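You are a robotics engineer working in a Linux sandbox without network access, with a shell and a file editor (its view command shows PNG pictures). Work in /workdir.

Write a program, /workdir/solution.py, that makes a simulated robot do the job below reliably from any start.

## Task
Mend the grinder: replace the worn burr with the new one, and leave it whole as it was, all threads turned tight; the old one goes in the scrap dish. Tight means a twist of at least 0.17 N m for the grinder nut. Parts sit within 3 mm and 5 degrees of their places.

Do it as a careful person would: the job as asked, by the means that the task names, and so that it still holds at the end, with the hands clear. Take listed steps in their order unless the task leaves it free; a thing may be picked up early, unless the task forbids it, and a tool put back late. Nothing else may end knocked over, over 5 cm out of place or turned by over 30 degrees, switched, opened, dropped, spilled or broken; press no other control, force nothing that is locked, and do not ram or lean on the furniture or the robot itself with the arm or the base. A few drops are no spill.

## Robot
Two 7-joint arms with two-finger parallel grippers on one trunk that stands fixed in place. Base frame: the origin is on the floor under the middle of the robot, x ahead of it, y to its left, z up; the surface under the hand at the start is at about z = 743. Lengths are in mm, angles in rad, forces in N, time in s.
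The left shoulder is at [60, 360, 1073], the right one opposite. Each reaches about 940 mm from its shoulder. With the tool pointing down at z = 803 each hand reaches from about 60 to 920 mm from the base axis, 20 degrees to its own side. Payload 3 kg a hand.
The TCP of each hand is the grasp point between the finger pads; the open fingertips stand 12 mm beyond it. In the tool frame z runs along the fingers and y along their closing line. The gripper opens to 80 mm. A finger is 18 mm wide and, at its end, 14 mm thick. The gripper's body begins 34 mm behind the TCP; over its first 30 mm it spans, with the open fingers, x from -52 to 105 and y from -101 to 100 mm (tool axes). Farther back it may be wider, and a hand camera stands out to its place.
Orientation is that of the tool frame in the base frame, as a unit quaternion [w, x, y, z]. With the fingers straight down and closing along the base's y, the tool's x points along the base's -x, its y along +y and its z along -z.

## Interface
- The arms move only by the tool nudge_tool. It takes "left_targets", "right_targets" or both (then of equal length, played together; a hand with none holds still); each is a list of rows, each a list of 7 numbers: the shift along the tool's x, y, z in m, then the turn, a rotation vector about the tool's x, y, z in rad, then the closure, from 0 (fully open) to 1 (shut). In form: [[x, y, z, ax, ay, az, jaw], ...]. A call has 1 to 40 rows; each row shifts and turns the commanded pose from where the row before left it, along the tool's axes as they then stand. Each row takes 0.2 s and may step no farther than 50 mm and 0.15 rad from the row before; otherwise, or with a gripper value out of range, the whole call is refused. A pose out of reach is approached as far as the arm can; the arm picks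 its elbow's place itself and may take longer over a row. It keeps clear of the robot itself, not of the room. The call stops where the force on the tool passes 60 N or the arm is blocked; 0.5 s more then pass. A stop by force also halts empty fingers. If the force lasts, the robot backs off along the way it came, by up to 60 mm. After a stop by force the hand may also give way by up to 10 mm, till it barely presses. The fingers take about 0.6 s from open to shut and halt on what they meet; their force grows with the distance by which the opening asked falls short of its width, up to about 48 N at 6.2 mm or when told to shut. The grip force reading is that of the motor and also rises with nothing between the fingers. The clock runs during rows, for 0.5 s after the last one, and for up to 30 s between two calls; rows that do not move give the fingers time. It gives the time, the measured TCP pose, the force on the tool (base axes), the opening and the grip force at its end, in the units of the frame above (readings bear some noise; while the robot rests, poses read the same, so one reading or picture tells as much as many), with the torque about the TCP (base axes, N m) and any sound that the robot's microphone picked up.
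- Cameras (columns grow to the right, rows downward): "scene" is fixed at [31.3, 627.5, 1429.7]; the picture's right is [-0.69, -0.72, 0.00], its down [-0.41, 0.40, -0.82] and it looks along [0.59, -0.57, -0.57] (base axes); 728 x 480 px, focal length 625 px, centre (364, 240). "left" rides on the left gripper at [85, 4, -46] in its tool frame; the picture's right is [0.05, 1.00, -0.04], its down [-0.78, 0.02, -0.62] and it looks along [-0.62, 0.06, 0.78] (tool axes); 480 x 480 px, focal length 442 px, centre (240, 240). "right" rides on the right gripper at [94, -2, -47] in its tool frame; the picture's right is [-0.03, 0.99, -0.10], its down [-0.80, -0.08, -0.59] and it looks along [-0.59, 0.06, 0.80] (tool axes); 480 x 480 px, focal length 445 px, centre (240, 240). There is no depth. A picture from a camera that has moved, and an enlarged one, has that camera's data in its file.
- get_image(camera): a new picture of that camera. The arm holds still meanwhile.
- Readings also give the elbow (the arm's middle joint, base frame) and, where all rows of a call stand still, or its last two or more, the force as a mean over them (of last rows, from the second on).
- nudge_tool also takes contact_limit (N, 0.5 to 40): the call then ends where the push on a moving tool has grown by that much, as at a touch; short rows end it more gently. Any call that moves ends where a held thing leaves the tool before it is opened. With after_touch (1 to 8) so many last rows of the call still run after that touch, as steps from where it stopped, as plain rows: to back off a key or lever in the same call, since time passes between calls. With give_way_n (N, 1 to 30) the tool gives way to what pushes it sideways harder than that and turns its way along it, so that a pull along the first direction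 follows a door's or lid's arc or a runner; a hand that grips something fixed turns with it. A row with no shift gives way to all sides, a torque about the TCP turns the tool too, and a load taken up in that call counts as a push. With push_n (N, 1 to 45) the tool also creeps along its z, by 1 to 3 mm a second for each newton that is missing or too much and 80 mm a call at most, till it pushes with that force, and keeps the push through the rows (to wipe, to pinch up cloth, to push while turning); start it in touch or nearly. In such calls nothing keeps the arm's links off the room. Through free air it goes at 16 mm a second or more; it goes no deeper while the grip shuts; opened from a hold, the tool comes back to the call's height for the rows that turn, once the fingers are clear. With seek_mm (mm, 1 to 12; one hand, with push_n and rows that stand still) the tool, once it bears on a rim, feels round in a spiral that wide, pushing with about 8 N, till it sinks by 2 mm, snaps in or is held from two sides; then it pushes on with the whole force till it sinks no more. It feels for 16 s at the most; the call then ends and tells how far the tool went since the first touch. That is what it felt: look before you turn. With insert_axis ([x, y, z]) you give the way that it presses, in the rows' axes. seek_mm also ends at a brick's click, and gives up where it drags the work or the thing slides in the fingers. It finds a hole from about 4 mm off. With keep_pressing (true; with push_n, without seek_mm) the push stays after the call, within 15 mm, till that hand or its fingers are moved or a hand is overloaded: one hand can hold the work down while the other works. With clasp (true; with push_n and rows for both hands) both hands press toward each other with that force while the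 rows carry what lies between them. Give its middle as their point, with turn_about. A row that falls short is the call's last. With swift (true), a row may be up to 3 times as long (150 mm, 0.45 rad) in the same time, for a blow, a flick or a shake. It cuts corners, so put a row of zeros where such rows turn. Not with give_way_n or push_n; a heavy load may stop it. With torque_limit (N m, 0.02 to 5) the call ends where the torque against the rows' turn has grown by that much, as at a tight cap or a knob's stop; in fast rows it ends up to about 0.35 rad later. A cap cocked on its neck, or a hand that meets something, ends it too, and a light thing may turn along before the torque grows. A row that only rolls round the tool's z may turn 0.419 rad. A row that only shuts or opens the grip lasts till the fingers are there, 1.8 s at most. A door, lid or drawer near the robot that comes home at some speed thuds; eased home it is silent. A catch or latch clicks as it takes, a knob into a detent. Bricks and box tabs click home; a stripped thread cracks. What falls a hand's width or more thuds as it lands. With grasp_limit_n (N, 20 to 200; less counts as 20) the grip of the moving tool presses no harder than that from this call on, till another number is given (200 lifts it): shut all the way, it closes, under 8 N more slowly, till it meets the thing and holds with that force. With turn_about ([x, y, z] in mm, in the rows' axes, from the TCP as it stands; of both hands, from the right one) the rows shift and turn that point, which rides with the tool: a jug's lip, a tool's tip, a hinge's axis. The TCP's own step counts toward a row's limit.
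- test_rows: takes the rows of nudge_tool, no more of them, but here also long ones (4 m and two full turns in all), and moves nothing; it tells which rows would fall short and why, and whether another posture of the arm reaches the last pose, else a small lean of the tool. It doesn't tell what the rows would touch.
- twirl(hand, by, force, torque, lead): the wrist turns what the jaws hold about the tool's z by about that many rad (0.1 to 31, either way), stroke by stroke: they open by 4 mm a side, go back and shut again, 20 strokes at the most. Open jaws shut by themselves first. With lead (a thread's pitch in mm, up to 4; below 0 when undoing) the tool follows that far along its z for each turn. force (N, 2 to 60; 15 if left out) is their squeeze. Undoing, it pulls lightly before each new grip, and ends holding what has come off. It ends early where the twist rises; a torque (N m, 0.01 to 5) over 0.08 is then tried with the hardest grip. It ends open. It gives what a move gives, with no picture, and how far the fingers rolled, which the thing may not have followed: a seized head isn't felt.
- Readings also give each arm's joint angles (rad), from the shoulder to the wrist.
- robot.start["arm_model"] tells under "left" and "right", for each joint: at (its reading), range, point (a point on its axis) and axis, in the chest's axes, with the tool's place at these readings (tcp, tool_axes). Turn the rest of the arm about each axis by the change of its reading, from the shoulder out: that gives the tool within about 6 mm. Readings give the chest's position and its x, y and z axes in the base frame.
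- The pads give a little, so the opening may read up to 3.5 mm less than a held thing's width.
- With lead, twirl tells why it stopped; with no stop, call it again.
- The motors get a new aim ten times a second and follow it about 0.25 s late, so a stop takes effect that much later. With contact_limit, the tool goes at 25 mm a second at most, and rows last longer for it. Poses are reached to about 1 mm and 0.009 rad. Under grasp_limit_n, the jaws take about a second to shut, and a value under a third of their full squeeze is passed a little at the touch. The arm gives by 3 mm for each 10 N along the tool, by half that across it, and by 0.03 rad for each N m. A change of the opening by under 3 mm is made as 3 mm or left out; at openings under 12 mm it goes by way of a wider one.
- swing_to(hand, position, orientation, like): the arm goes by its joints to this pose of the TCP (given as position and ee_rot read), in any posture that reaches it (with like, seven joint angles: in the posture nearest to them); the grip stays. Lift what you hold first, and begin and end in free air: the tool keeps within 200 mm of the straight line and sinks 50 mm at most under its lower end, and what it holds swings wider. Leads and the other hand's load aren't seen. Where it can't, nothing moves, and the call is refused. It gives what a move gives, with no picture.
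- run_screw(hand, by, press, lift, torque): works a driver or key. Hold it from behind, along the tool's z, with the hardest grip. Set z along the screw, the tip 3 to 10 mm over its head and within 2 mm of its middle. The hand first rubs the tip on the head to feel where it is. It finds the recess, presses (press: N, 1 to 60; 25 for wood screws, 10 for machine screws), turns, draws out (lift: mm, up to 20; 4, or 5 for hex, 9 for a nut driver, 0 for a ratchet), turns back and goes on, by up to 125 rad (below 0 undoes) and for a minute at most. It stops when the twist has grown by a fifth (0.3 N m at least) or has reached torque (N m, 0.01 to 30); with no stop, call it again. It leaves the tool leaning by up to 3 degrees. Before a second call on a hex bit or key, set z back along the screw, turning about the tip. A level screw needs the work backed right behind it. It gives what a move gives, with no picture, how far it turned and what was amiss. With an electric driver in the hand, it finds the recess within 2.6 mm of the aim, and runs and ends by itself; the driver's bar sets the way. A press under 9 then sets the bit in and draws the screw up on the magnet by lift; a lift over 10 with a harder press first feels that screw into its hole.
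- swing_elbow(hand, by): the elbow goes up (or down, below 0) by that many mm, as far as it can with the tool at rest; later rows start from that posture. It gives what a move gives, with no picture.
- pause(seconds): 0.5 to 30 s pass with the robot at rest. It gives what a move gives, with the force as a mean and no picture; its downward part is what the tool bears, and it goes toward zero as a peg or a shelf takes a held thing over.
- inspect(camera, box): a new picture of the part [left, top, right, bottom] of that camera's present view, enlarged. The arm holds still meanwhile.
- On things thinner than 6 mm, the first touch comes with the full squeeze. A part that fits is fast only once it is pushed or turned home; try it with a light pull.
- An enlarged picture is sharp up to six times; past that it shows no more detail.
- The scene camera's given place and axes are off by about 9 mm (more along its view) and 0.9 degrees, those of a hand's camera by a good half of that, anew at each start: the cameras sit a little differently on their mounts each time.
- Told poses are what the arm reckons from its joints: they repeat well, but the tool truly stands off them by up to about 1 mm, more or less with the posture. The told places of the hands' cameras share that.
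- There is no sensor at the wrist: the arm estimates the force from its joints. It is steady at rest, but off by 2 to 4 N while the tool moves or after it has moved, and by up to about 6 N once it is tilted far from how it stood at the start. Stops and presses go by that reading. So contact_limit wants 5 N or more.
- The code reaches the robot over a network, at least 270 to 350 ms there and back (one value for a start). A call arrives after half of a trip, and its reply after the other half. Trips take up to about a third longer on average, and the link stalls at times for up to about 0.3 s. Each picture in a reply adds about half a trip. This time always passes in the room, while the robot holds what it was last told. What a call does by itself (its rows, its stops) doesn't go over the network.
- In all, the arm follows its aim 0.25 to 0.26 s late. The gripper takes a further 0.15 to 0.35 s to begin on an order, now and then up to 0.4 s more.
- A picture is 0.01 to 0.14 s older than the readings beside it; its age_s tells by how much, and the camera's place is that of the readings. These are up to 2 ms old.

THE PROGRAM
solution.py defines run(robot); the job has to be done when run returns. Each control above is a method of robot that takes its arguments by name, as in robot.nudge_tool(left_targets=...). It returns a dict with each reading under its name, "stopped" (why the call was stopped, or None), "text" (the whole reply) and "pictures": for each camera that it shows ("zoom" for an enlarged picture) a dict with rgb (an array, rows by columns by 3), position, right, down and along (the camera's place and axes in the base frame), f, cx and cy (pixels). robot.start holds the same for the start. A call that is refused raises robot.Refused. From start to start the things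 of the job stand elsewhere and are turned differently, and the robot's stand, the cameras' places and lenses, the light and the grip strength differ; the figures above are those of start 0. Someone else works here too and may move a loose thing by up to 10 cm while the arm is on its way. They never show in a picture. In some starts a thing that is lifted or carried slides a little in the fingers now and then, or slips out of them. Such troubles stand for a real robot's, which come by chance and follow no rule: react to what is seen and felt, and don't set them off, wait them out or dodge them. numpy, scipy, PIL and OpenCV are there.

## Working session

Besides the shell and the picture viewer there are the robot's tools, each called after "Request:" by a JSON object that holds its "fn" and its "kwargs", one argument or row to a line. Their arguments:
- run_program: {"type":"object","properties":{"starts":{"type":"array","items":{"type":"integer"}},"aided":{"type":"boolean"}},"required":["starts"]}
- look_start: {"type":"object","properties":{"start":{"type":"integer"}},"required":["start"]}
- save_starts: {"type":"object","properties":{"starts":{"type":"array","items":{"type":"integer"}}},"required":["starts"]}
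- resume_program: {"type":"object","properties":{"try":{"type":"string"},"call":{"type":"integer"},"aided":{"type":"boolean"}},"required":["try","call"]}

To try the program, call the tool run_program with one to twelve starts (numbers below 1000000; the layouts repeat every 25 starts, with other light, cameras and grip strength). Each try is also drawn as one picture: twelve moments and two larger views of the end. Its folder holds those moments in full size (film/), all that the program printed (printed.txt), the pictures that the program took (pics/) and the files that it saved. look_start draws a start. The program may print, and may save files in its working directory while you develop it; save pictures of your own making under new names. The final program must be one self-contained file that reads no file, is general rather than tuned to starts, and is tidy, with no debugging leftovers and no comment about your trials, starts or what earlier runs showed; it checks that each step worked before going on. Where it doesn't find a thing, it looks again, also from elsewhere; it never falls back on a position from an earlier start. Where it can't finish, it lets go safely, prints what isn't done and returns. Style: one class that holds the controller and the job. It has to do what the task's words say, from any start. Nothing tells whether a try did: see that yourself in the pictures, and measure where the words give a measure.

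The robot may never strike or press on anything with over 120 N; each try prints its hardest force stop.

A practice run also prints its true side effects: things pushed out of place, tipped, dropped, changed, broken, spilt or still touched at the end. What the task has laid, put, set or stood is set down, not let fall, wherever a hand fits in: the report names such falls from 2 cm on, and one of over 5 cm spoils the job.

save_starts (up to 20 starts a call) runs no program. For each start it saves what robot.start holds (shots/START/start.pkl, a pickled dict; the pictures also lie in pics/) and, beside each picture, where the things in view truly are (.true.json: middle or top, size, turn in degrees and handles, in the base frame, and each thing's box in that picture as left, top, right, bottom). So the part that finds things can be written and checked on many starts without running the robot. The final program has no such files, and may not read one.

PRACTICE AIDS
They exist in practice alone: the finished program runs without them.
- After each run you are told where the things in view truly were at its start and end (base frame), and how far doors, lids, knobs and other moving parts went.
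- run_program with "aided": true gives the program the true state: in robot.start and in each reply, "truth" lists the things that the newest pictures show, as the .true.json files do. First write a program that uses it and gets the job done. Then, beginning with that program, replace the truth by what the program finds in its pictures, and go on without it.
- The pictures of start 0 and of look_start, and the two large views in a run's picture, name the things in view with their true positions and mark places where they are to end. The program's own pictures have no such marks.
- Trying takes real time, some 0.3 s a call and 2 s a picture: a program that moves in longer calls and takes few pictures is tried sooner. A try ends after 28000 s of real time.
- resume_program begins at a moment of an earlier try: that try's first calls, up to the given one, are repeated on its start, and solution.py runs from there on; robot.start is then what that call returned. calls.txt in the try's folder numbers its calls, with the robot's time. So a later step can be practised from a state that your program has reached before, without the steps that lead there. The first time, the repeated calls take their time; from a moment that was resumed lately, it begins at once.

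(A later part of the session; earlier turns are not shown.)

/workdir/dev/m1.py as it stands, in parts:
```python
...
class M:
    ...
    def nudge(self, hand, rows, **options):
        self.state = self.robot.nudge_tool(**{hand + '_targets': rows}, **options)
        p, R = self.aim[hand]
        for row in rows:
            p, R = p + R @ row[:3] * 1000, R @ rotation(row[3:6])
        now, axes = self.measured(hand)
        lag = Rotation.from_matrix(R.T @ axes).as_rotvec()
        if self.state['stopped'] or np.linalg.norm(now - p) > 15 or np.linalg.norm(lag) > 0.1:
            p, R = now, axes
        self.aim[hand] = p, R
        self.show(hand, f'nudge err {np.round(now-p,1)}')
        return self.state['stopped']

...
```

```bash
cd /workdir; for s in 0 6 13 17; do cp runs/020_start$s/log.pkl data/a$s.pkl; done; grep -v "joints allow a turn[^,]*,[^,]*$" runs/020_start0/printed.txt | cut -c1-420 | sed -n '10,62p' | sed 's/nudge err //'
```

```text
[30.6] [ 0.4  0.1 -0.1] r [401.4  61.1 977.9] [231.  90.] F [-1.0, -0.6, -0.1] Tz 0.16 op 80.1 0.0 J [ 0.7  0.1  0.2  2.2 -0.   0.8  0. ] 
[34.1] [ 0.5  0.1 -0.1] r [401.5  61.1 977.9] [161.  90.] F [-0.8, -0.6, -0.3] Tz 0.15 op 80.1 0.0 J [ 0.7  0.1  0.2  2.2 -0.   0.8  1.2] 
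[37.7] [0.8 0.1 0.7] r [443.  -54.3 961.1] [116.  25.] F [2.1, 3.2, 0.6] Tz 0.62 op 80.1 0.1 J [ 0.3  0.2 -0.   2.3  1.2  1.3  0.7] 
[40.1] [ 1.  -0.4  0. ] r [454.9 -76.1 880.6] [116.   0.] F [3.5, 4.4, 1.2] Tz 1.02 op 80.1 0.1 J [ 0.3  0.6 -0.1  2.2  1.3  1.7  0.4] 
[47.5] [ 0.6 -0.4 -0.3] r [ 401.6   60.6 1002.7] [261.  90.] F [-1.1, -0.1, -1.1] Tz 0.14 op 80.1 0.1 J [ 0.7  0.1  0.2  2.2 -0.   0.9 -0.5] 
{'stopped': None, 'text': 'every row is in reach', 'every row is in reach': '', 'pictures': {}}
[53.2] [ 1.2  0.1 -0.4] l [415.2 141.  824.6] [-99.   3.] F [-1.9, -1.9, 1.7] Tz -0.01 op 80.1 0.1 J [-0.   0.6  0.1  2.4  1.4  1.5  0.1] 
[58.6] [ 1.  -0.1  0.6] l [402.2  61.9 815.6] [-99.   3.] F [-1.0, -2.6, 1.9] Tz -0.2 op 80.1 0.1 J [0.1 0.6 0.2 2.4 1.6 1.4 0.1] 
[60.5] [ 1.  -0.1  0.6] l [402.2  61.9 815.6] [-99.   3.] F [-1.1, -2.8, 1.9] Tz -0.18 op 50.2 48.6 J [0.1 0.6 0.2 2.4 1.6 1.4 0.1] 
[61.7] [ 1.  -0.1  4.6] l [402.2  61.9 815.6] [-99.   3.] F [-3.0, -0.3, 16.6] Tz -0.17 op 50.2 47.7 J [0.1 0.6 0.2 2.4 1.6 1.4 0.1] 
[63.3] [-0.2  0.2 -0.4] r [400.8  61.2 967.6] [261.  90.] F [-0.7, -1.8, 0.3] Tz 0.04 op 33.3 0.0 J [ 0.7  0.1  0.2  2.2 -0.   0.8 -0.5] 
[67.3] [1.2 0.2 0. ] r [402.2  61.2 907. ] [261.  90.] F [-1.2, 0.4, -0.2] Tz 0.22 op 33.3 0.0 J [ 0.7  0.2  0.2  2.2 -0.1  0.7 -0.5] 
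every row is in reach
every row is in reach
[69.8] [1.1 0.3 0.1] r [402.1  61.3 907.1] [221.  90.] F [1.6, 0.4, 0.0] Tz 0.06 op 33.3 0.0 J [ 0.8  0.2  0.1  2.2 -0.1  0.7  0.2] 
[71.3] [ 0.1  0.7 -0.1] r [401.1  61.7 906.9] [221.  90.] F [0.6, 2.2, -0.2] Tz 0.05 op 22.1 47.9 J [ 0.8  0.2  0.1  2.2 -0.1  0.7  0.2] 
[72.5] [ 0.1  0.6 -0.1] r [401.1  61.6 906.9] [226.  90.] F [0.2, 1.8, -0.4] Tz 0.12 op 22.1 48.1 J [ 0.8  0.2  0.1  2.2 -0.1  0.7  0.1] 
[73.8] [ 0.2  0.5 -0.1] r [401.2  61.5 906.9] [232.  90.] F [-1.2, 2.9, -1.0] Tz 0.02 op 22.1 48.1 J [ 0.7  0.2  0.1  2.2 -0.1  0.7  0. ] 
[76.6] [ 0.8 -0.5  0.1] r [401.8  60.5 907.1] [221.  90.] F [-0.6, 0.6, -0.9] Tz 0.11 op 33.0 0.1 J [ 0.8  0.2  0.1  2.2 -0.   0.7  0.2] 
   TRUE [('foot', [401.0, 61.0, 821.0], -144.0), ('rrel', [402.0, 61.0, 810.0], -144.0), (' nut', [401.0, 61.0, 900.0], 2.0)] LF [-0.9, -3.4, 15.3]
[89.8] [ 0.5 -0.1  0.6] r [401.5  60.9 908.5] [221.  90.] F [-0.7, 0.4, -1.4] Tz 0.08 op 33.3 0.0 J [ 0.8  0.2  0.1  2.2 -0.   0.7  0.2] 
[102.3] [1.4 0.2 1.4] r [402.4  61.2 910.2] [221.  90.] F [-0.2, -1.8, -1.8] Tz 0.16 op 33.3 0.0 J [ 0.8  0.2  0.1  2.2 -0.1  0.7  0.2] 
[114.9] [ 0.9 -0.4  1.8] r [401.9  60.6 911.5] [221.  90.] F [-0.7, -0.7, -0.7] Tz 0.08 op 33.0 0.0 J [ 0.8  0.2  0.1  2.2 -0.1  0.7  0.2] 
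[128.0] [ 0.6 -0.6  3. ] r [401.6  60.4 913.7] [221.  90.] F [0.4, 0.0, -0.4] Tz 0.07 op 33.0 0.0 J [ 0.8  0.2  0.1  2.2 -0.1  0.7  0.2] 
   TRUE [('foot', [401.0, 61.0, 821.0], -143.0), ('rrel', [402.0, 61.0, 810.0], -144.0), (' nut', [401.0, 61.0, 903.0], -154.0)] LF [-1.9, -2.7, 14.5]
[130.8] [ 0.5  0.2 -0.2] r [401.5  61.2 913.7] [301.  90.] F [-0.3, 4.0, -8.4] Tz 0.02 op 22.1 47.9 J [ 0.6  0.2  0.2  2.2 -0.1  0.7 -1.2] 
[132.2] [-0.4 -1.3 -4. ] r [400.6  59.7 913.9] [301.  90.] F [1.0, 4.5, -17.5] Tz 0.1 op 22.1 48.1 J [ 0.6  0.2  0.2  2.3 -0.1  0.7 -1.2] 
[133.4] [-0.1 -0.9  0. ] r [400.9  60.1 913.9] [301.  90.] F [-1.3, 1.7, -10.4] Tz 0.14 op 22.1 47.6 J [ 0.6  0.2  0.2  2.2 -0.1  0.7 -1.2] 
[137.9] [-0.3 -0.3  0.3] r [400.7  60.7 914.4] [301.  90.] F [0.6, 3.9, -6.8] Tz 0.11 op 21.6 48.0 J [ 0.6  0.2  0.3  2.2 -0.1  0.7 -1.2] 
[139.1] [-0.2 -0.6 -3.6] r [400.8  60.4 914.5] [301.  90.] F [0.8, 3.5, -14.3] Tz 0.08 op 21.6 47.9 J [ 0.6  0.2  0.3  2.2 -0.1  0.7 -1.2] 
[140.4] [-0.1 -0.2  0.3] r [400.9  60.8 914.4] [301.  90.] F [-1.6, 2.1, -8.1] Tz 0.1 op 21.6 48.3 J [ 0.6  0.2  0.3  2.2 -0.1  0.7 -1.2] 
[144.6] [-0.1 -0.1  0.1] r [400.9  60.9 914.4] [301.  90.] F [-2.3, 0.9, -8.0] Tz -0.04 op 21.6 47.6 J [ 0.6  0.2  0.2  2.2 -0.1  0.7 -1.2] 
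[145.8] [-0.1 -0.4 -3.8] r [400.9  60.6 914.5] [301.  90.] F [0.0, 1.3, -19.4] Tz 0.02 op 21.6 47.7 J [ 0.6  0.2  0.2  2.2 -0.1  0.7 -1.2] 
[147.0] [ 0.5  0.3 -0. ] r [401.5  61.3 914.3] [301.  90.] F [-2.3, 0.6, -13.8] Tz 0.01 op 21.6 48.1 J [ 0.6  0.2  0.2  2.2 -0.1  0.7 -1.2] 
[151.4] [ 0.7 -0.6 -0.1] r [401.7  60.4 914.5] [301.  90.] F [1.1, 0.5, -7.2] Tz 0.13 op 21.8 48.5 J [ 0.6  0.2  0.3  2.2 -0.1  0.7 -1.2] 
[152.6] [ 0.6 -0.7 -3.8] r [401.6  60.3 914.8] [301.  90.] F [-0.1, -0.3, -19.0] Tz 0.15 op 21.8 47.9 J [ 0.6  0.2  0.3  2.2 -0.1  0.7 -1.1] 
[153.8] [ 1.  -0.2 -0.1] r [402.   60.8 914.5] [301.  90.] F [-0.4, -0.7, -13.4] Tz 0.15 op 21.8 48.3 J [ 0.6  0.2  0.3  2.2 -0.1  0.7 -1.1] 
[158.1] [ 0.5 -0.4  0.8] r [401.5  60.6 915.6] [301.  90.] F [2.0, -0.6, -8.1] Tz 0.08 op 22.1 48.3 J [ 0.6  0.2  0.3  2.2 -0.1  0.7 -1.2] 
[159.3] [ 0.4 -0.6 -3. ] r [401.4  60.4 915.8] [301.  90.] F [0.1, -1.5, -20.4] Tz 0.08 op 22.1 48.2 J [ 0.6  0.2  0.3  2.2 -0.1  0.7 -1.2] 
[160.5] [ 0.9 -0.2  0.7] r [401.9  60.8 915.5] [301.  90.] F [0.2, -2.1, -11.9] Tz 0.07 op 22.1 48.0 J [ 0.6  0.2  0.3  2.2 -0.1  0.7 -1.2] 
[164.9] [0.6 0.  0.4] r [401.6  61.  915.4] [301.  90.] F [0.6, 1.1, -7.1] Tz 0.1 op 21.8 48.0 J [ 0.6  0.2  0.3  2.2 -0.1  0.7 -1.1] 
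[166.2] [ 0.2 -0.6 -3.3] r [401.2  60.4 915.7] [301.  90.] F [0.2, 0.6, -19.0] Tz 0.11 op 21.8 47.8 J [ 0.6  0.2  0.3  2.2 -0.1  0.7 -1.1] 
[167.4] [ 0.6 -0.1  0.4] r [401.6  60.9 915.4] [301.  90.] F [-0.2, 0.0, -11.3] Tz 0.09 op 21.8 47.6 J [ 0.6  0.2  0.3  2.2 -0.1  0.7 -1.1] 
[171.8] [ 0.4 -0.6  1. ] r [401.4  60.4 916.2] [301.  90.] F [0.4, 0.7, -9.1] Tz -0.02 op 21.6 47.4 J [ 0.6  0.2  0.3  2.2 -0.1  0.7 -1.2] 
[173.2] [ 0.5 -0.6 -2.8] r [401.5  60.4 916.4] [301.  90.] F [-1.0, -0.4, -20.4] Tz -0.02 op 21.6 48.1 J [ 0.6  0.2  0.3  2.2 -0.1  0.7 -1.2] 
[174.5] [ 0.9 -0.3  1. ] r [401.9  60.7 916.2] [301.  90.] F [-0.8, -0.5, -12.6] Tz -0.05 op 21.6 48.2 J [ 0.6  0.2  0.3  2.2 -0.1  0.7 -1.2] 
[178.9] [ 0.7 -0.6  1.1] r [401.7  60.4 916.6] [301.  90.] F [1.4, 1.2, -9.4] Tz 0.1 op 21.6 48.3 J [ 0.6  0.2  0.3  2.2 -0.1  0.7 -1.2] 
[180.2] [ 0.5 -0.9 -2.8] r [401.5  60.1 916.7] [301.  90.] F [0.1, 0.2, -21.5] Tz 0.07 op 21.6 47.6 J [ 0.6  0.2  0.3  2.2 -0.1  0.7 -1.1] 
[181.4] [ 0.8 -0.3  1. ] r [401.8  60.7 916.5] [301.  90.] F [0.4, -1.3, -13.3] Tz 0.13 op 21.6 48.6 J [ 0.6  0.2  0.3  2.2 -0.1  0.7 -1.1] 
[185.9] [ 0.8 -0.3  1.4] r [401.8  60.7 917.1] [301.  90.] F [0.8, 0.7, -8.8] Tz 0.03 op 22.1 48.2 J [ 0.6  0.2  0.3  2.2 -0.1  0.7 -1.2] 
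[187.1] [ 0.7 -0.7 -2.3] r [401.7  60.3 917.4] [301.  90.] F [-0.6, -0.3, -20.7] Tz 0.04 op 22.1 47.7 J [ 0.6  0.2  0.3  2.2 -0.1  0.7 -1.2] 
[188.4] [ 1.1 -0.2  1.4] r [402.1  60.8 917.1] [301.  90.] F [-1.0, -0.9, -12.0] Tz 0.04 op 22.1 48.4 J [ 0.6  0.2  0.3  2.2 -0.1  0.7 -1.2] 
[192.8] [ 0.5 -0.6  4.3] r [401.5  60.4 920.2] [301.  90.] F [-1.1, -1.5, -2.7] Tz 0.01 op 21.8 48.1 J [ 0.6  0.2  0.3  2.2 -0.1  0.7 -1.2] 
```

```bash
cd /workdir; F='joints allow a turn[^,]*,[^,]*$'; grep -v "$F" runs/020_start6/printed.txt | cut -c1-330 | sed -n '1,26p' | sed 's/nudge err //'; python3 - <<'E'
import pickle,cv2,numpy as np
d=pickle.load(open('data/a13.pkl','rb'))
print([(e['tag'],e['state']['time_s'],e['truth']['grinder foot']['centre'][:2]) for e in d['log']][12:])
d=pickle.load(open('data/a0.pkl','rb'))
ims=[]
for i,e in enumerate(d['log']):
    im=cv2.resize(cv2.imdecode(e['pic']['rgb'],1),(240,240),interpolation=cv2.INTER_AREA); cv2.putText(im,f"{i} {e['tag']}",(2,14),0,0.5,(0,255,255),1); ims.append(im)
while len(ims)%7: ims.append(np.zeros_like(ims[0]))
cv2.imwrite('/tmp/m.png',np.vstack([np.hstack(ims[i:i+7]) for i in range(0,len(ims),7)]))
E
```

```text
[2.3] [-1.   0.1 -0.4] l [ 419.   420.1 1129.6] [-180.   90.] F [0.1, -1.7, 0.0] Tz -0.12 op 80.0 0.0 J [-0.  -0.6 -0.1  2.5 -0.1  1.3 -0.1] 
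[3.9] [-0.5 -0.   0.8] r [ 660.1 -341.5 1138.6] [183.  75.] F [-0.4, 2.0, -0.5] Tz 0.04 op 80.0 0.0 J [ 0.   0.3 -0.   1.4 -0.   1.7 -0. ] 
[6.1] [-0.2  0.3 -0.3] r [ 494.  -334.1 1134.4] [185.  60.] F [-0.9, 1.5, -0.7] Tz 0.04 op 80.0 0.1 J [ 0.1 -0.   0.   1.9 -0.   1.8 -0. ] 
[9.4] [ 0.3 -0.2  0.6] r [ 457.2   54.8 1139.4] [227.  65.] F [-0.5, 1.3, 0.6] Tz 0.09 op 80.0 0.0 J [ 0.5  0.4  0.4  1.3 -0.1  1.9  0.1] 
[11.7] [0.1 0.7 0.7] r [ 630.8  -13.9 1130.7] [212.  82.] F [-2.0, 1.2, -1.3] Tz 0.08 op 80.0 0.0 J [ 0.4  0.5  0.3  1.2 -0.1  1.6  0. ] 
G [764. -15. 744.] 0.9565217391304348
[13.5] [ 1.  -0.2 -0. ] r [ 715.2  -45.9 1076.8] [206.  88.] F [-0.7, 1.6, 0.0] Tz 0.06 op 80.0 0.1 J [ 0.3  0.6  0.2  1.1 -0.1  1.4  0.1] 
[20.1] [ 0.3 -0.5  0.3] r [764.3 -15.5 979.3] [386.  90.] F [0.3, 0.8, 0.1] Tz 0.02 op 80.0 0.0 J [ 0.2  1.   0.6  0.8 -0.5  1.4 -3. ] 
[24.4] [ 0.  -0.3  0.6] r [764.  -15.3 979.6] [296.  90.] F [-1.1, -0.1, -0.2] Tz 0.06 op 80.0 0.0 J [ 0.3  1.   0.4  0.9 -0.3  1.4 -1.5] 
[28.5] [ 0.2 -0.4  0.6] r [764.2 -15.4 979.6] [206.  90.] F [-0.7, 0.2, -0.5] Tz 0.16 op 80.0 0.0 J [ 0.4  0.9  0.2  0.9 -0.1  1.3  0. ] 
[31.9] [ 0.3 -0.4  0. ] r [764.3 -15.4 979. ] [136.  90.] F [-0.8, 1.9, -0.7] Tz 0.05 op 80.0 0.1 J [ 0.5  0.9 -0.   0.9  0.   1.3  1.2] 
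[35.8] [ 0.4 -1.   1. ] r [ 763.5 -165.4  945.1] [91. 25.] F [1.1, 1.7, -2.3] Tz 0.03 op 80.0 0.1 J [-0.2  0.8  0.4  1.5  1.   1.1  1. ] 
[38.0] [ 0.4 -1.5  0.7] r [ 764.3 -179.   857. ] [91. -0.] F [2.5, 2.9, -1.1] Tz 0.17 op 80.0 0.0 J [-0.4  1.2  0.5  1.3  1.1  1.4  0.8] 
[41.6] [0. 0. 0.] r [ 763.8 -154.9  980.5] [117.  13.] F [0.0, 4.2, -2.4] Tz 0.19 op 80.0 0.1 J [-0.1  1.4  0.5  0.4  0.8  1.9  1.3] 
{'stopped': None, 'text': 'every row is in reach', 'every row is in reach': '', 'pictures': {}}
[47.3] [-0.9 -0.6  0.1] l [757.5  65.2 826.1] [-86.   3.] F [1.5, -0.8, -3.4] Tz -0.03 op 80.0 0.0 J [0.  1.1 0.2 1.3 1.6 1.3 0.7] 
[51.8] [-0.8 -0.2  0.5] l [763.1 -14.2 816.5] [-86.   3.] F [0.7, 0.2, -3.8] Tz 0.11 op 80.0 0.1 J [0.1 1.2 0.2 1.1 1.6 1.2 0.8] 
[53.9] [0.1 0.4 0.4] l [764.  -13.6 816.4] [-86.   3.] F [2.4, 1.2, -3.6] Tz 0.09 op 49.8 62.1 J [0.1 1.2 0.2 1.1 1.6 1.2 0.8] 
[55.1] [0.1 0.3 4.4] l [764.  -13.7 816.4] [-86.   3.] F [-0.4, 2.7, 3.4] Tz 0.13 op 49.8 62.2 J [0.1 1.2 0.2 1.1 1.6 1.2 0.8] 
[56.9] [0. 0. 0.] r [ 762.7 -154.8  979.3] [118.  13.] F [0.1, 3.7, -2.8] Tz 0.13 op 32.5 0.1 J [-0.1  1.4  0.6  0.4  0.7  1.9  1.3] 
[58.4] [0. 0. 0.] r [ 762.9 -155.3  979.9] [118.  13.] F [0.3, 2.7, -2.1] Tz 0.13 op 32.5 0.0 J [-0.1  1.4  0.6  0.4  0.7  1.9  1.3] 
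right hand would fall short: row 10, 11, 12, 13, 14, 15, 16, 17, 18, 19, 20 (row 10: joint 7 at its end (1 is at the shoulder); short by 1.0 mm and 0.087 rad; another posture of the arm reaches the last pose)
every row is in reach
[61.1] [-0.5  0.6 -0.1] r [ 762.4 -154.7  979.8] [107.  17.] F [0.7, 2.7, -2.5] Tz 0.29 op 32.5 0.0 J [-0.1  1.4  0.5  0.5  0.7  1.9  2. ] 
[62.5] [-0.5  0.5  0.1] r [ 762.4 -154.8  980. ] [107.  17.] F [0.7, 2.3, -2.5] Tz 0.25 op 0.0 41.6 J [-0.1  1.3  0.5  0.5  0.7  1.9  1.9] 
[63.7] [ 0.4 -0.1  0.2] r [ 763.3 -155.4  980.1] [109.  16.] F [-0.1, 4.2, -1.2] Tz 0.2 op 0.0 41.4 J [-0.1  1.4  0.5  0.5  0.7  1.9  1.9] 
[('leftview', 53.6, [347.0, -161.0]), ('held', 62.8, [347.0, -161.0]), ('both', 66.4, [347.0, -161.0]), ('nut', 75.5, [347.0, -162.0]), ('nut', 127.7, [347.0, -163.0]), ('nut', 174.3, [348.0, -163.0]), ('leftview', 180.6, [357.0, -167.0]), ('leftzoom', 180.6, [357.0, -167.0]), ('inhand', 192.4, [357.0, -167.0]), ('parked nut', 198.4, [357.0, -167.0]), ('parked nut far', 201.4, [357.0, -167.0]), ('no nut', 204.4, [357.0, -167.0]), ('inhand', 213.8, [358.0, -168.0]), ('inhand', 221.0, [358.0, -168.0]), ('parked head', 227.0, [358.0, -168.0]), ('parked far', 229.8, [358.0, -168.0]), ('no head', 233.6, [358.0, -168.0]), ('barrel side', 239.8, [358.0, -168.0]), ('inhand', 246.7, [358.0, -168.0]), ('inhand', 250.0, [358.0, -168.0]), ('inhand', 254.7, [358.0, -168.0]), ('parked barrel', 260.6, [358.0, -168.0]), ('parked far', 262.6, [358.0, -168.0]), ('no barrel', 268.1, [358.0, -168.0]), ('far', 270.0, [358.0, -168.0]), ('dish', 272.6, [358.0, -168.0]), ('dish', 275.1, [358.0, -168.0]), ('survey2', 278.3, [358.0, -168.0]), ('survey2', 281.0, [358.0, -168.0])]
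```

View /tmp/m.png

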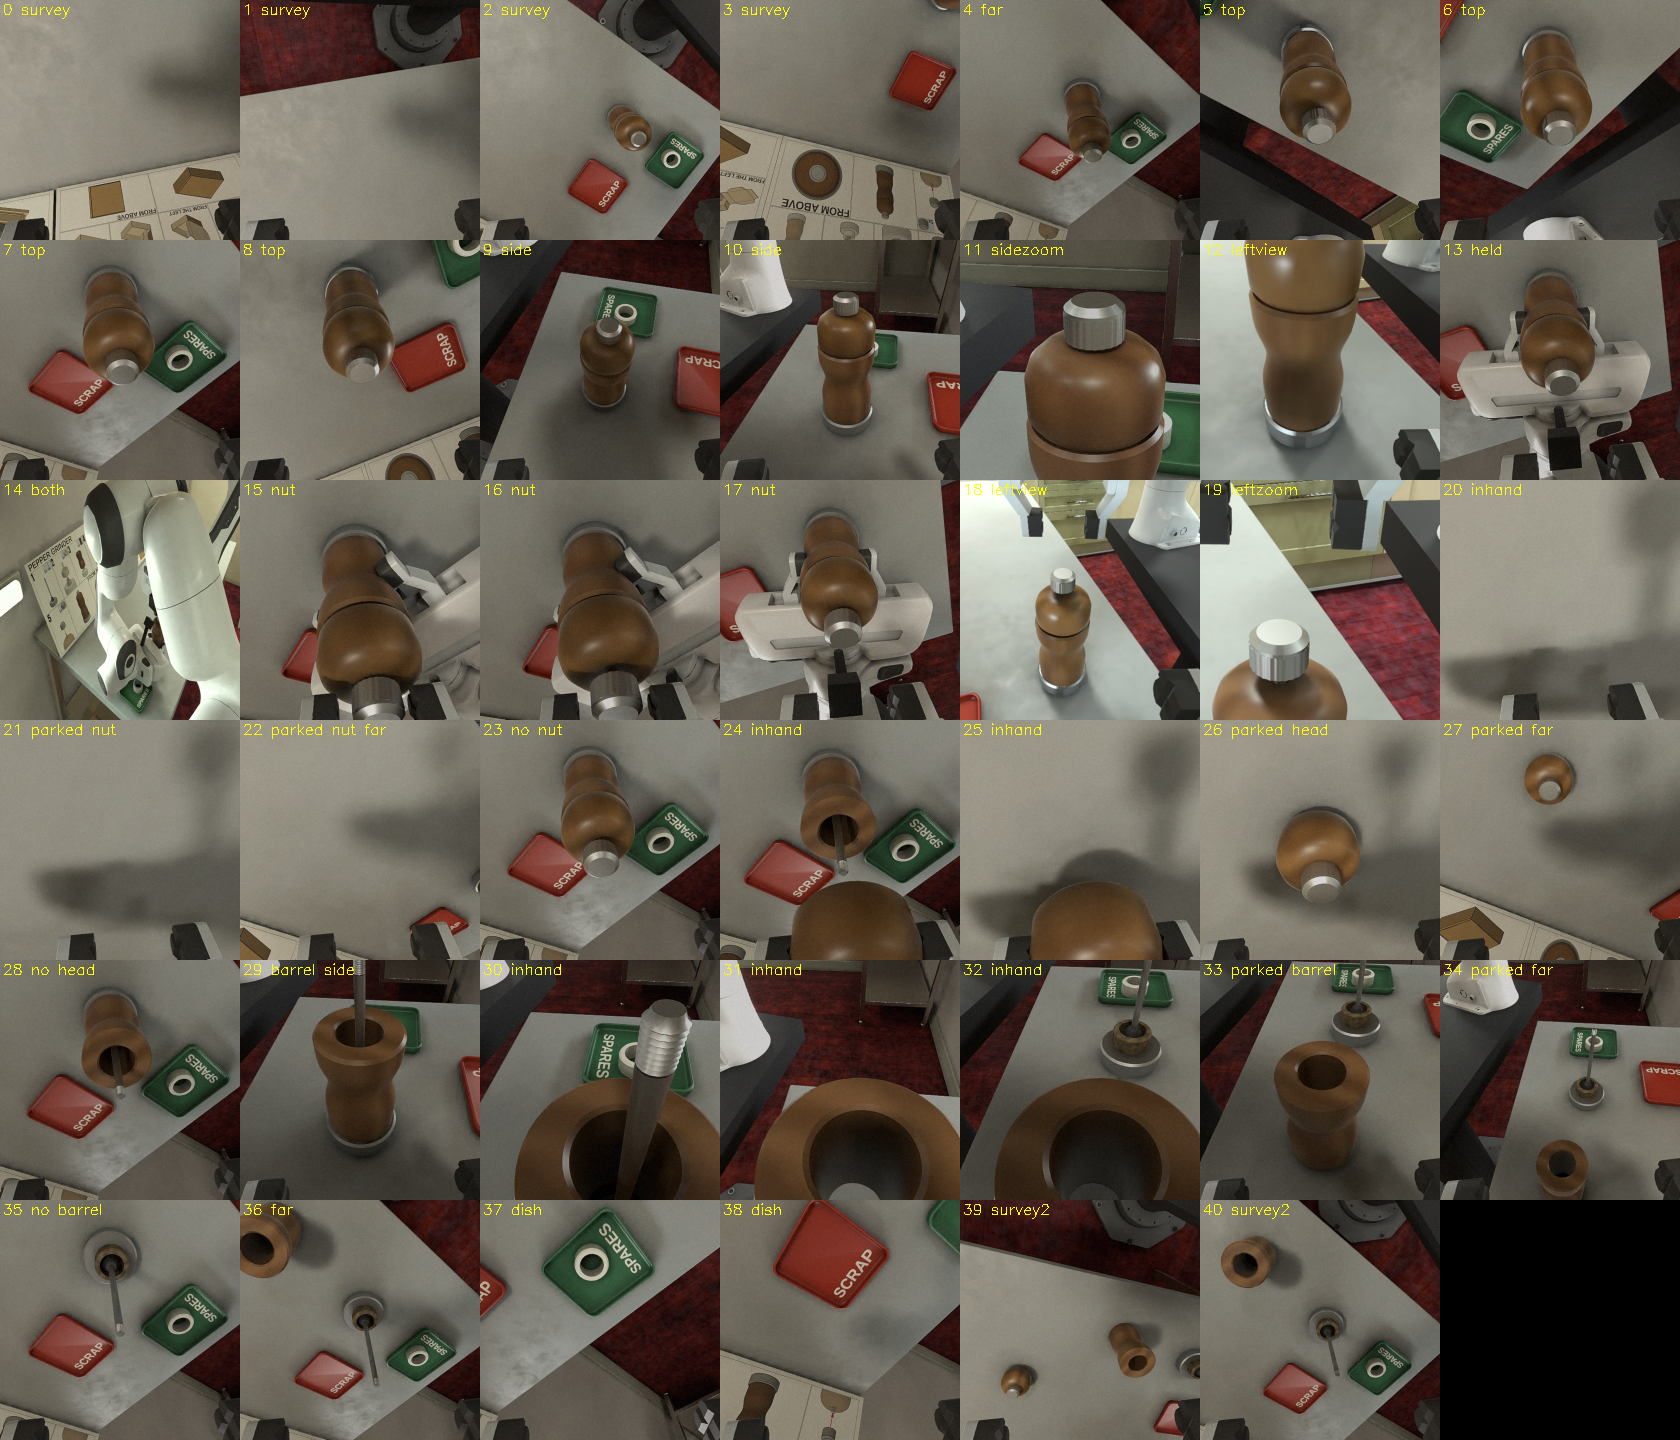

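```bash
cd /workdir; F='joints allow a turn[^,]*,[^,]*$'; grep -v "$F" runs/020_start13/printed.txt | cut -c1-300 | sed 's/nudge err //' | grep -A9 -B4 "^strokes"; grep -v "$F" runs/020_start13/printed.txt | cut -c1-300 | sed 's/nudge err //' | sed -n '15,24p';  grep -v "$F" runs/020_start17/printed.txt | cut -c1-300 | sed 's/nudge err //' | grep -A6 -B2 "^strokes"
```

```text
[165.5] [ 0.3 -1.  -2. ] r [ 347.3 -162.   924.1] [281.  90.] F [-0.3, 0.7, -17.8] Tz 0.06 op 21.8 52.0 J [ 0.8 -0.3 -0.2  2.9 -0.1  0.6 -1.1] 
[166.7] [ 0.9 -1.   0.9] r [ 347.9 -162.   923. ] [281.  90.] F [-0.9, 1.1, -8.9] Tz 0.16 op 21.8 52.0 J [ 0.8 -0.3 -0.2  2.9 -0.1  0.6 -1.1] 
[171.1] [ 0.3 -0.8  3.5] r [ 347.3 -161.8  925.8] [281.  90.] F [-0.8, 1.5, 1.2] Tz 0.0 op 22.1 52.3 J [ 0.8 -0.3 -0.2  2.9 -0.1  0.6 -1.1] 
[172.3] [ 0.4 -0.4  3.7] r [ 347.4 -161.4  930. ] [281.  90.] F [0.6, -0.8, -0.6] Tz -0.01 op 22.1 52.0 J [ 0.8 -0.4 -0.2  2.9 -0.1  0.6 -1.1] 
strokes 24
[174.3] [ 0.4 -0.5  3.8] r [ 347.4 -161.5  966.8] [241.  90.] F [-1.1, 1.4, 1.1] Tz 0.01 op 33.1 0.1 J [ 0.6 -0.5 -0.   2.8 -0.   0.8 -0.4] 
   TRUE [('foot', [348.0, -163.0, 828.0], -85.0), ('rrel', [348.0, -163.0, 816.0], -85.0), (' nut', [348.0, -163.0, 911.0], 31.0)] LF [4.9, -0.7, 9.8]
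[175.8] [0.4 0.  0.8] l [ 347.9 -160.1  820.8] [-119.    3.] F [2.9, -1.7, 0.4] Tz -0.27 op 52.6 51.3 J [ 0.8  0.8 -0.   2.   1.8  1.5  0.3] 
[177.2] [ 0.4 -0.2  0.9] l [ 347.9 -160.3  820.9] [-119.    3.] F [4.1, -1.4, 0.0] Tz -0.42 op 79.6 0.3 J [ 0.8  0.8 -0.   2.   1.8  1.5  0.3] 
[179.0] [ 0.7 -0.   0.9] l [387.2 -90.3 830.9] [-119.    3.] F [3.8, -1.7, 1.2] Tz -0.44 op 79.6 0.2 J [ 0.7  0.7 -0.1  2.1  1.7  1.6  0.3] 
[180.6] [0.5 0.7 0.2] l [411.3 -45.9 950.2] [-119.    3.] F [4.3, -0.9, 0.4] Tz -0.54 op 79.6 0.1 J [ 0.6  0.4 -0.2  2.2  1.5  1.6  0.5] 
[186.4] [ 0.4  0.7 -0.2] l [ 420.4  420.7 1129.8] [-180.   90.] F [-0.5, 0.7, 1.0] Tz 0.08 op 79.6 0.1 J [ 0.4 -0.7 -0.5  2.5 -0.3  1.3  0.1] 
[192.4] [ 0.5 -1.1  4.9] r [ 407.5 -492.1  790.9] [215.  90.] F [0.2, 2.4, 1.7] Tz 0.2 op 33.1 0.0 J [ 0.1  0.2 -0.4  2.8  0.5  0.2 -1.3] 
[195.7] [ 0.4 -0.8  4.2] r [ 407.4 -491.8  763.2] [215.  90.] F [0.0, 1.3, 0.1] Tz 0.3 op 33.1 0.0 J [-0.   0.3 -0.2  2.7  0.6  0.1 -1.4] 
{'stopped': None, 'text': 'every row is in reach', 'every row is in reach': '', 'pictures': {}}
[53.6] [-0.5 -0.2  0. ] l [386.  -90.5 830. ] [-119.    3.] F [2.9, 0.8, 1.8] Tz -0.27 op 80.0 0.0 J [ 0.7  0.7 -0.1  2.1  1.7  1.6  0.3] 
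[58.1] [-0.2 -0.3  0.7] l [ 347.3 -160.4  820.7] [-119.    3.] F [4.2, 0.2, -0.5] Tz -0.35 op 80.0 0.0 J [ 0.7  0.8 -0.   2.   1.8  1.4  0.3] 
[60.0] [-0.2 -0.1  0.6] l [ 347.3 -160.2  820.6] [-119.    3.] F [3.9, 0.8, -0.4] Tz -0.33 op 52.7 52.1 J [ 0.7  0.8 -0.   2.   1.8  1.4  0.3] 
[61.3] [-0.2 -0.1  4.6] l [ 347.3 -160.2  820.6] [-119.    3.] F [2.1, 4.1, 10.4] Tz -0.3 op 52.7 52.2 J [ 0.7  0.8 -0.   2.   1.8  1.4  0.3] 
[62.8] [ 0.5 -0.6  0.1] r [ 347.5 -161.6  973.1] [241.  90.] F [-0.6, 0.8, 2.0] Tz 0.15 op 33.4 0.0 J [ 0.7 -0.5 -0.1  2.8 -0.   0.8 -0.4] 
[66.4] [ 0.2 -0.6 -0.6] r [ 347.2 -161.6  913.4] [241.  90.] F [0.0, 2.0, 0.8] Tz 0.23 op 33.4 0.1 J [ 0.7 -0.3 -0.1  2.9 -0.   0.6 -0.4] 
every row is in reach
every row is in reach
[68.7] [ 0.7 -0.2  0.4] r [ 347.7 -161.2  914.4] [201.  90.] F [-0.3, -0.2, 0.8] Tz 0.27 op 33.4 0.2 J [ 0.5 -0.3  0.1  2.9  0.   0.6  0.2] 
[156.5] [ 0.2 -0.9  3.6] r [ 554.2 -223.9  921.1] [292.  90.] F [0.8, -0.1, -2.7] Tz -0.02 op 21.2 47.8 J [ 0.   0.1  0.3  2.3 -0.1  0.7 -1.7] 
[157.7] [-0.3 -0.6  3.4] r [ 553.7 -223.6  924.9] [292.  90.] F [0.4, 0.0, -2.2] Tz 0.01 op 21.2 48.3 J [ 0.   0.1  0.3  2.3 -0.1  0.7 -1.7] 
strokes 21
[159.8] [ 0.1 -0.3  3.7] r [ 554.1 -223.3  967.7] [252.  90.] F [0.2, -1.6, -1.5] Tz -0.05 op 33.2 0.0 J [ 0.   0.   0.2  2.3 -0.   0.8 -1. ] 
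   TRUE [('foot', [555.0, -224.0, 826.0], -75.0), ('rrel', [555.0, -224.0, 814.0], -75.0), (' nut', [555.0, -224.0, 906.0], 41.0)] LF [0.8, -2.8, 7.3]
[161.2] [0.7 0.1 0.4] l [ 555.  -221.9  821.4] [-108.    3.] F [-1.0, -2.7, 0.5] Tz 0.17 op 50.5 46.6 J [0.5 1.1 0.2 1.4 1.6 1.2 0.7] 
[162.7] [0.7 0.1 0.4] l [ 555.  -221.9  821.4] [-108.    3.] F [-1.2, -2.1, -0.1] Tz 0.17 op 79.5 0.0 J [0.5 1.1 0.2 1.4 1.6 1.2 0.7] 
[164.5] [ 0.5 -0.3  1.2] l [ 579.2 -146.1  832.2] [-108.    3.] F [-2.3, -3.4, 0.9] Tz 0.3 op 79.5 0.1 J [0.4 1.  0.2 1.5 1.6 1.3 0.6] 
[166.3] [0.5 0.5 1. ] l [594.4 -97.7 952. ] [-108.    3.] F [-1.4, -1.9, 1.9] Tz 0.14 op 79.5 0.1 J [0.3 0.7 0.2 1.7 1.5 1.4 0.7] 
```

```bash
cd /workdir
python3 - <<'E'
import pickle,cv2,numpy as np
d=pickle.load(open('data/a17.pkl','rb'))
tags=[e['tag'] for e in d['log']]; print(list(enumerate(tags)))
def im(i,box=None,g=1.0):
    a=cv2.imdecode(d['log'][i]['pic']['rgb'],1)
    if box: a=a[box[1]:box[3],box[0]:box[2]]
    return np.clip(cv2.resize(a,(520,520),interpolation=cv2.INTER_CUBIC)*g,0,255).astype(np.uint8)
cv2.imwrite('/tmp/m.png',np.vstack([np.hstack([im(10,(80,90,400,410),1.3),im(12),im(29,None,1.5)]),np.hstack([im(32,(200,40,440,280),1.5),im(35,(130,20,350,240),1.3),im(37,(120,20,360,260))])]))
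E
```

```text
[(0, 'survey'), (1, 'survey'), (2, 'survey'), (3, 'survey'), (4, 'far'), (5, 'top'), (6, 'top'), (7, 'top'), (8, 'top'), (9, 'side'), (10, 'side'), (11, 'sidezoom'), (12, 'leftview'), (13, 'held'), (14, 'both'), (15, 'nut'), (16, 'nut'), (17, 'nut'), (18, 'leftview'), (19, 'leftzoom'), (20, 'inhand'), (21, 'parked nut'), (22, 'parked nut far'), (23, 'no nut'), (24, 'inhand'), (25, 'inhand'), (26, 'parked head'), (27, 'parked far'), (28, 'no head'), (29, 'barrel side'), (30, 'inhand'), (31, 'inhand'), (32, 'inhand'), (33, 'parked barrel'), (34, 'parked far'), (35, 'no barrel'), (36, 'far'), (37, 'dish'), (38, 'dish'), (39, 'survey2'), (40, 'survey2')]
```

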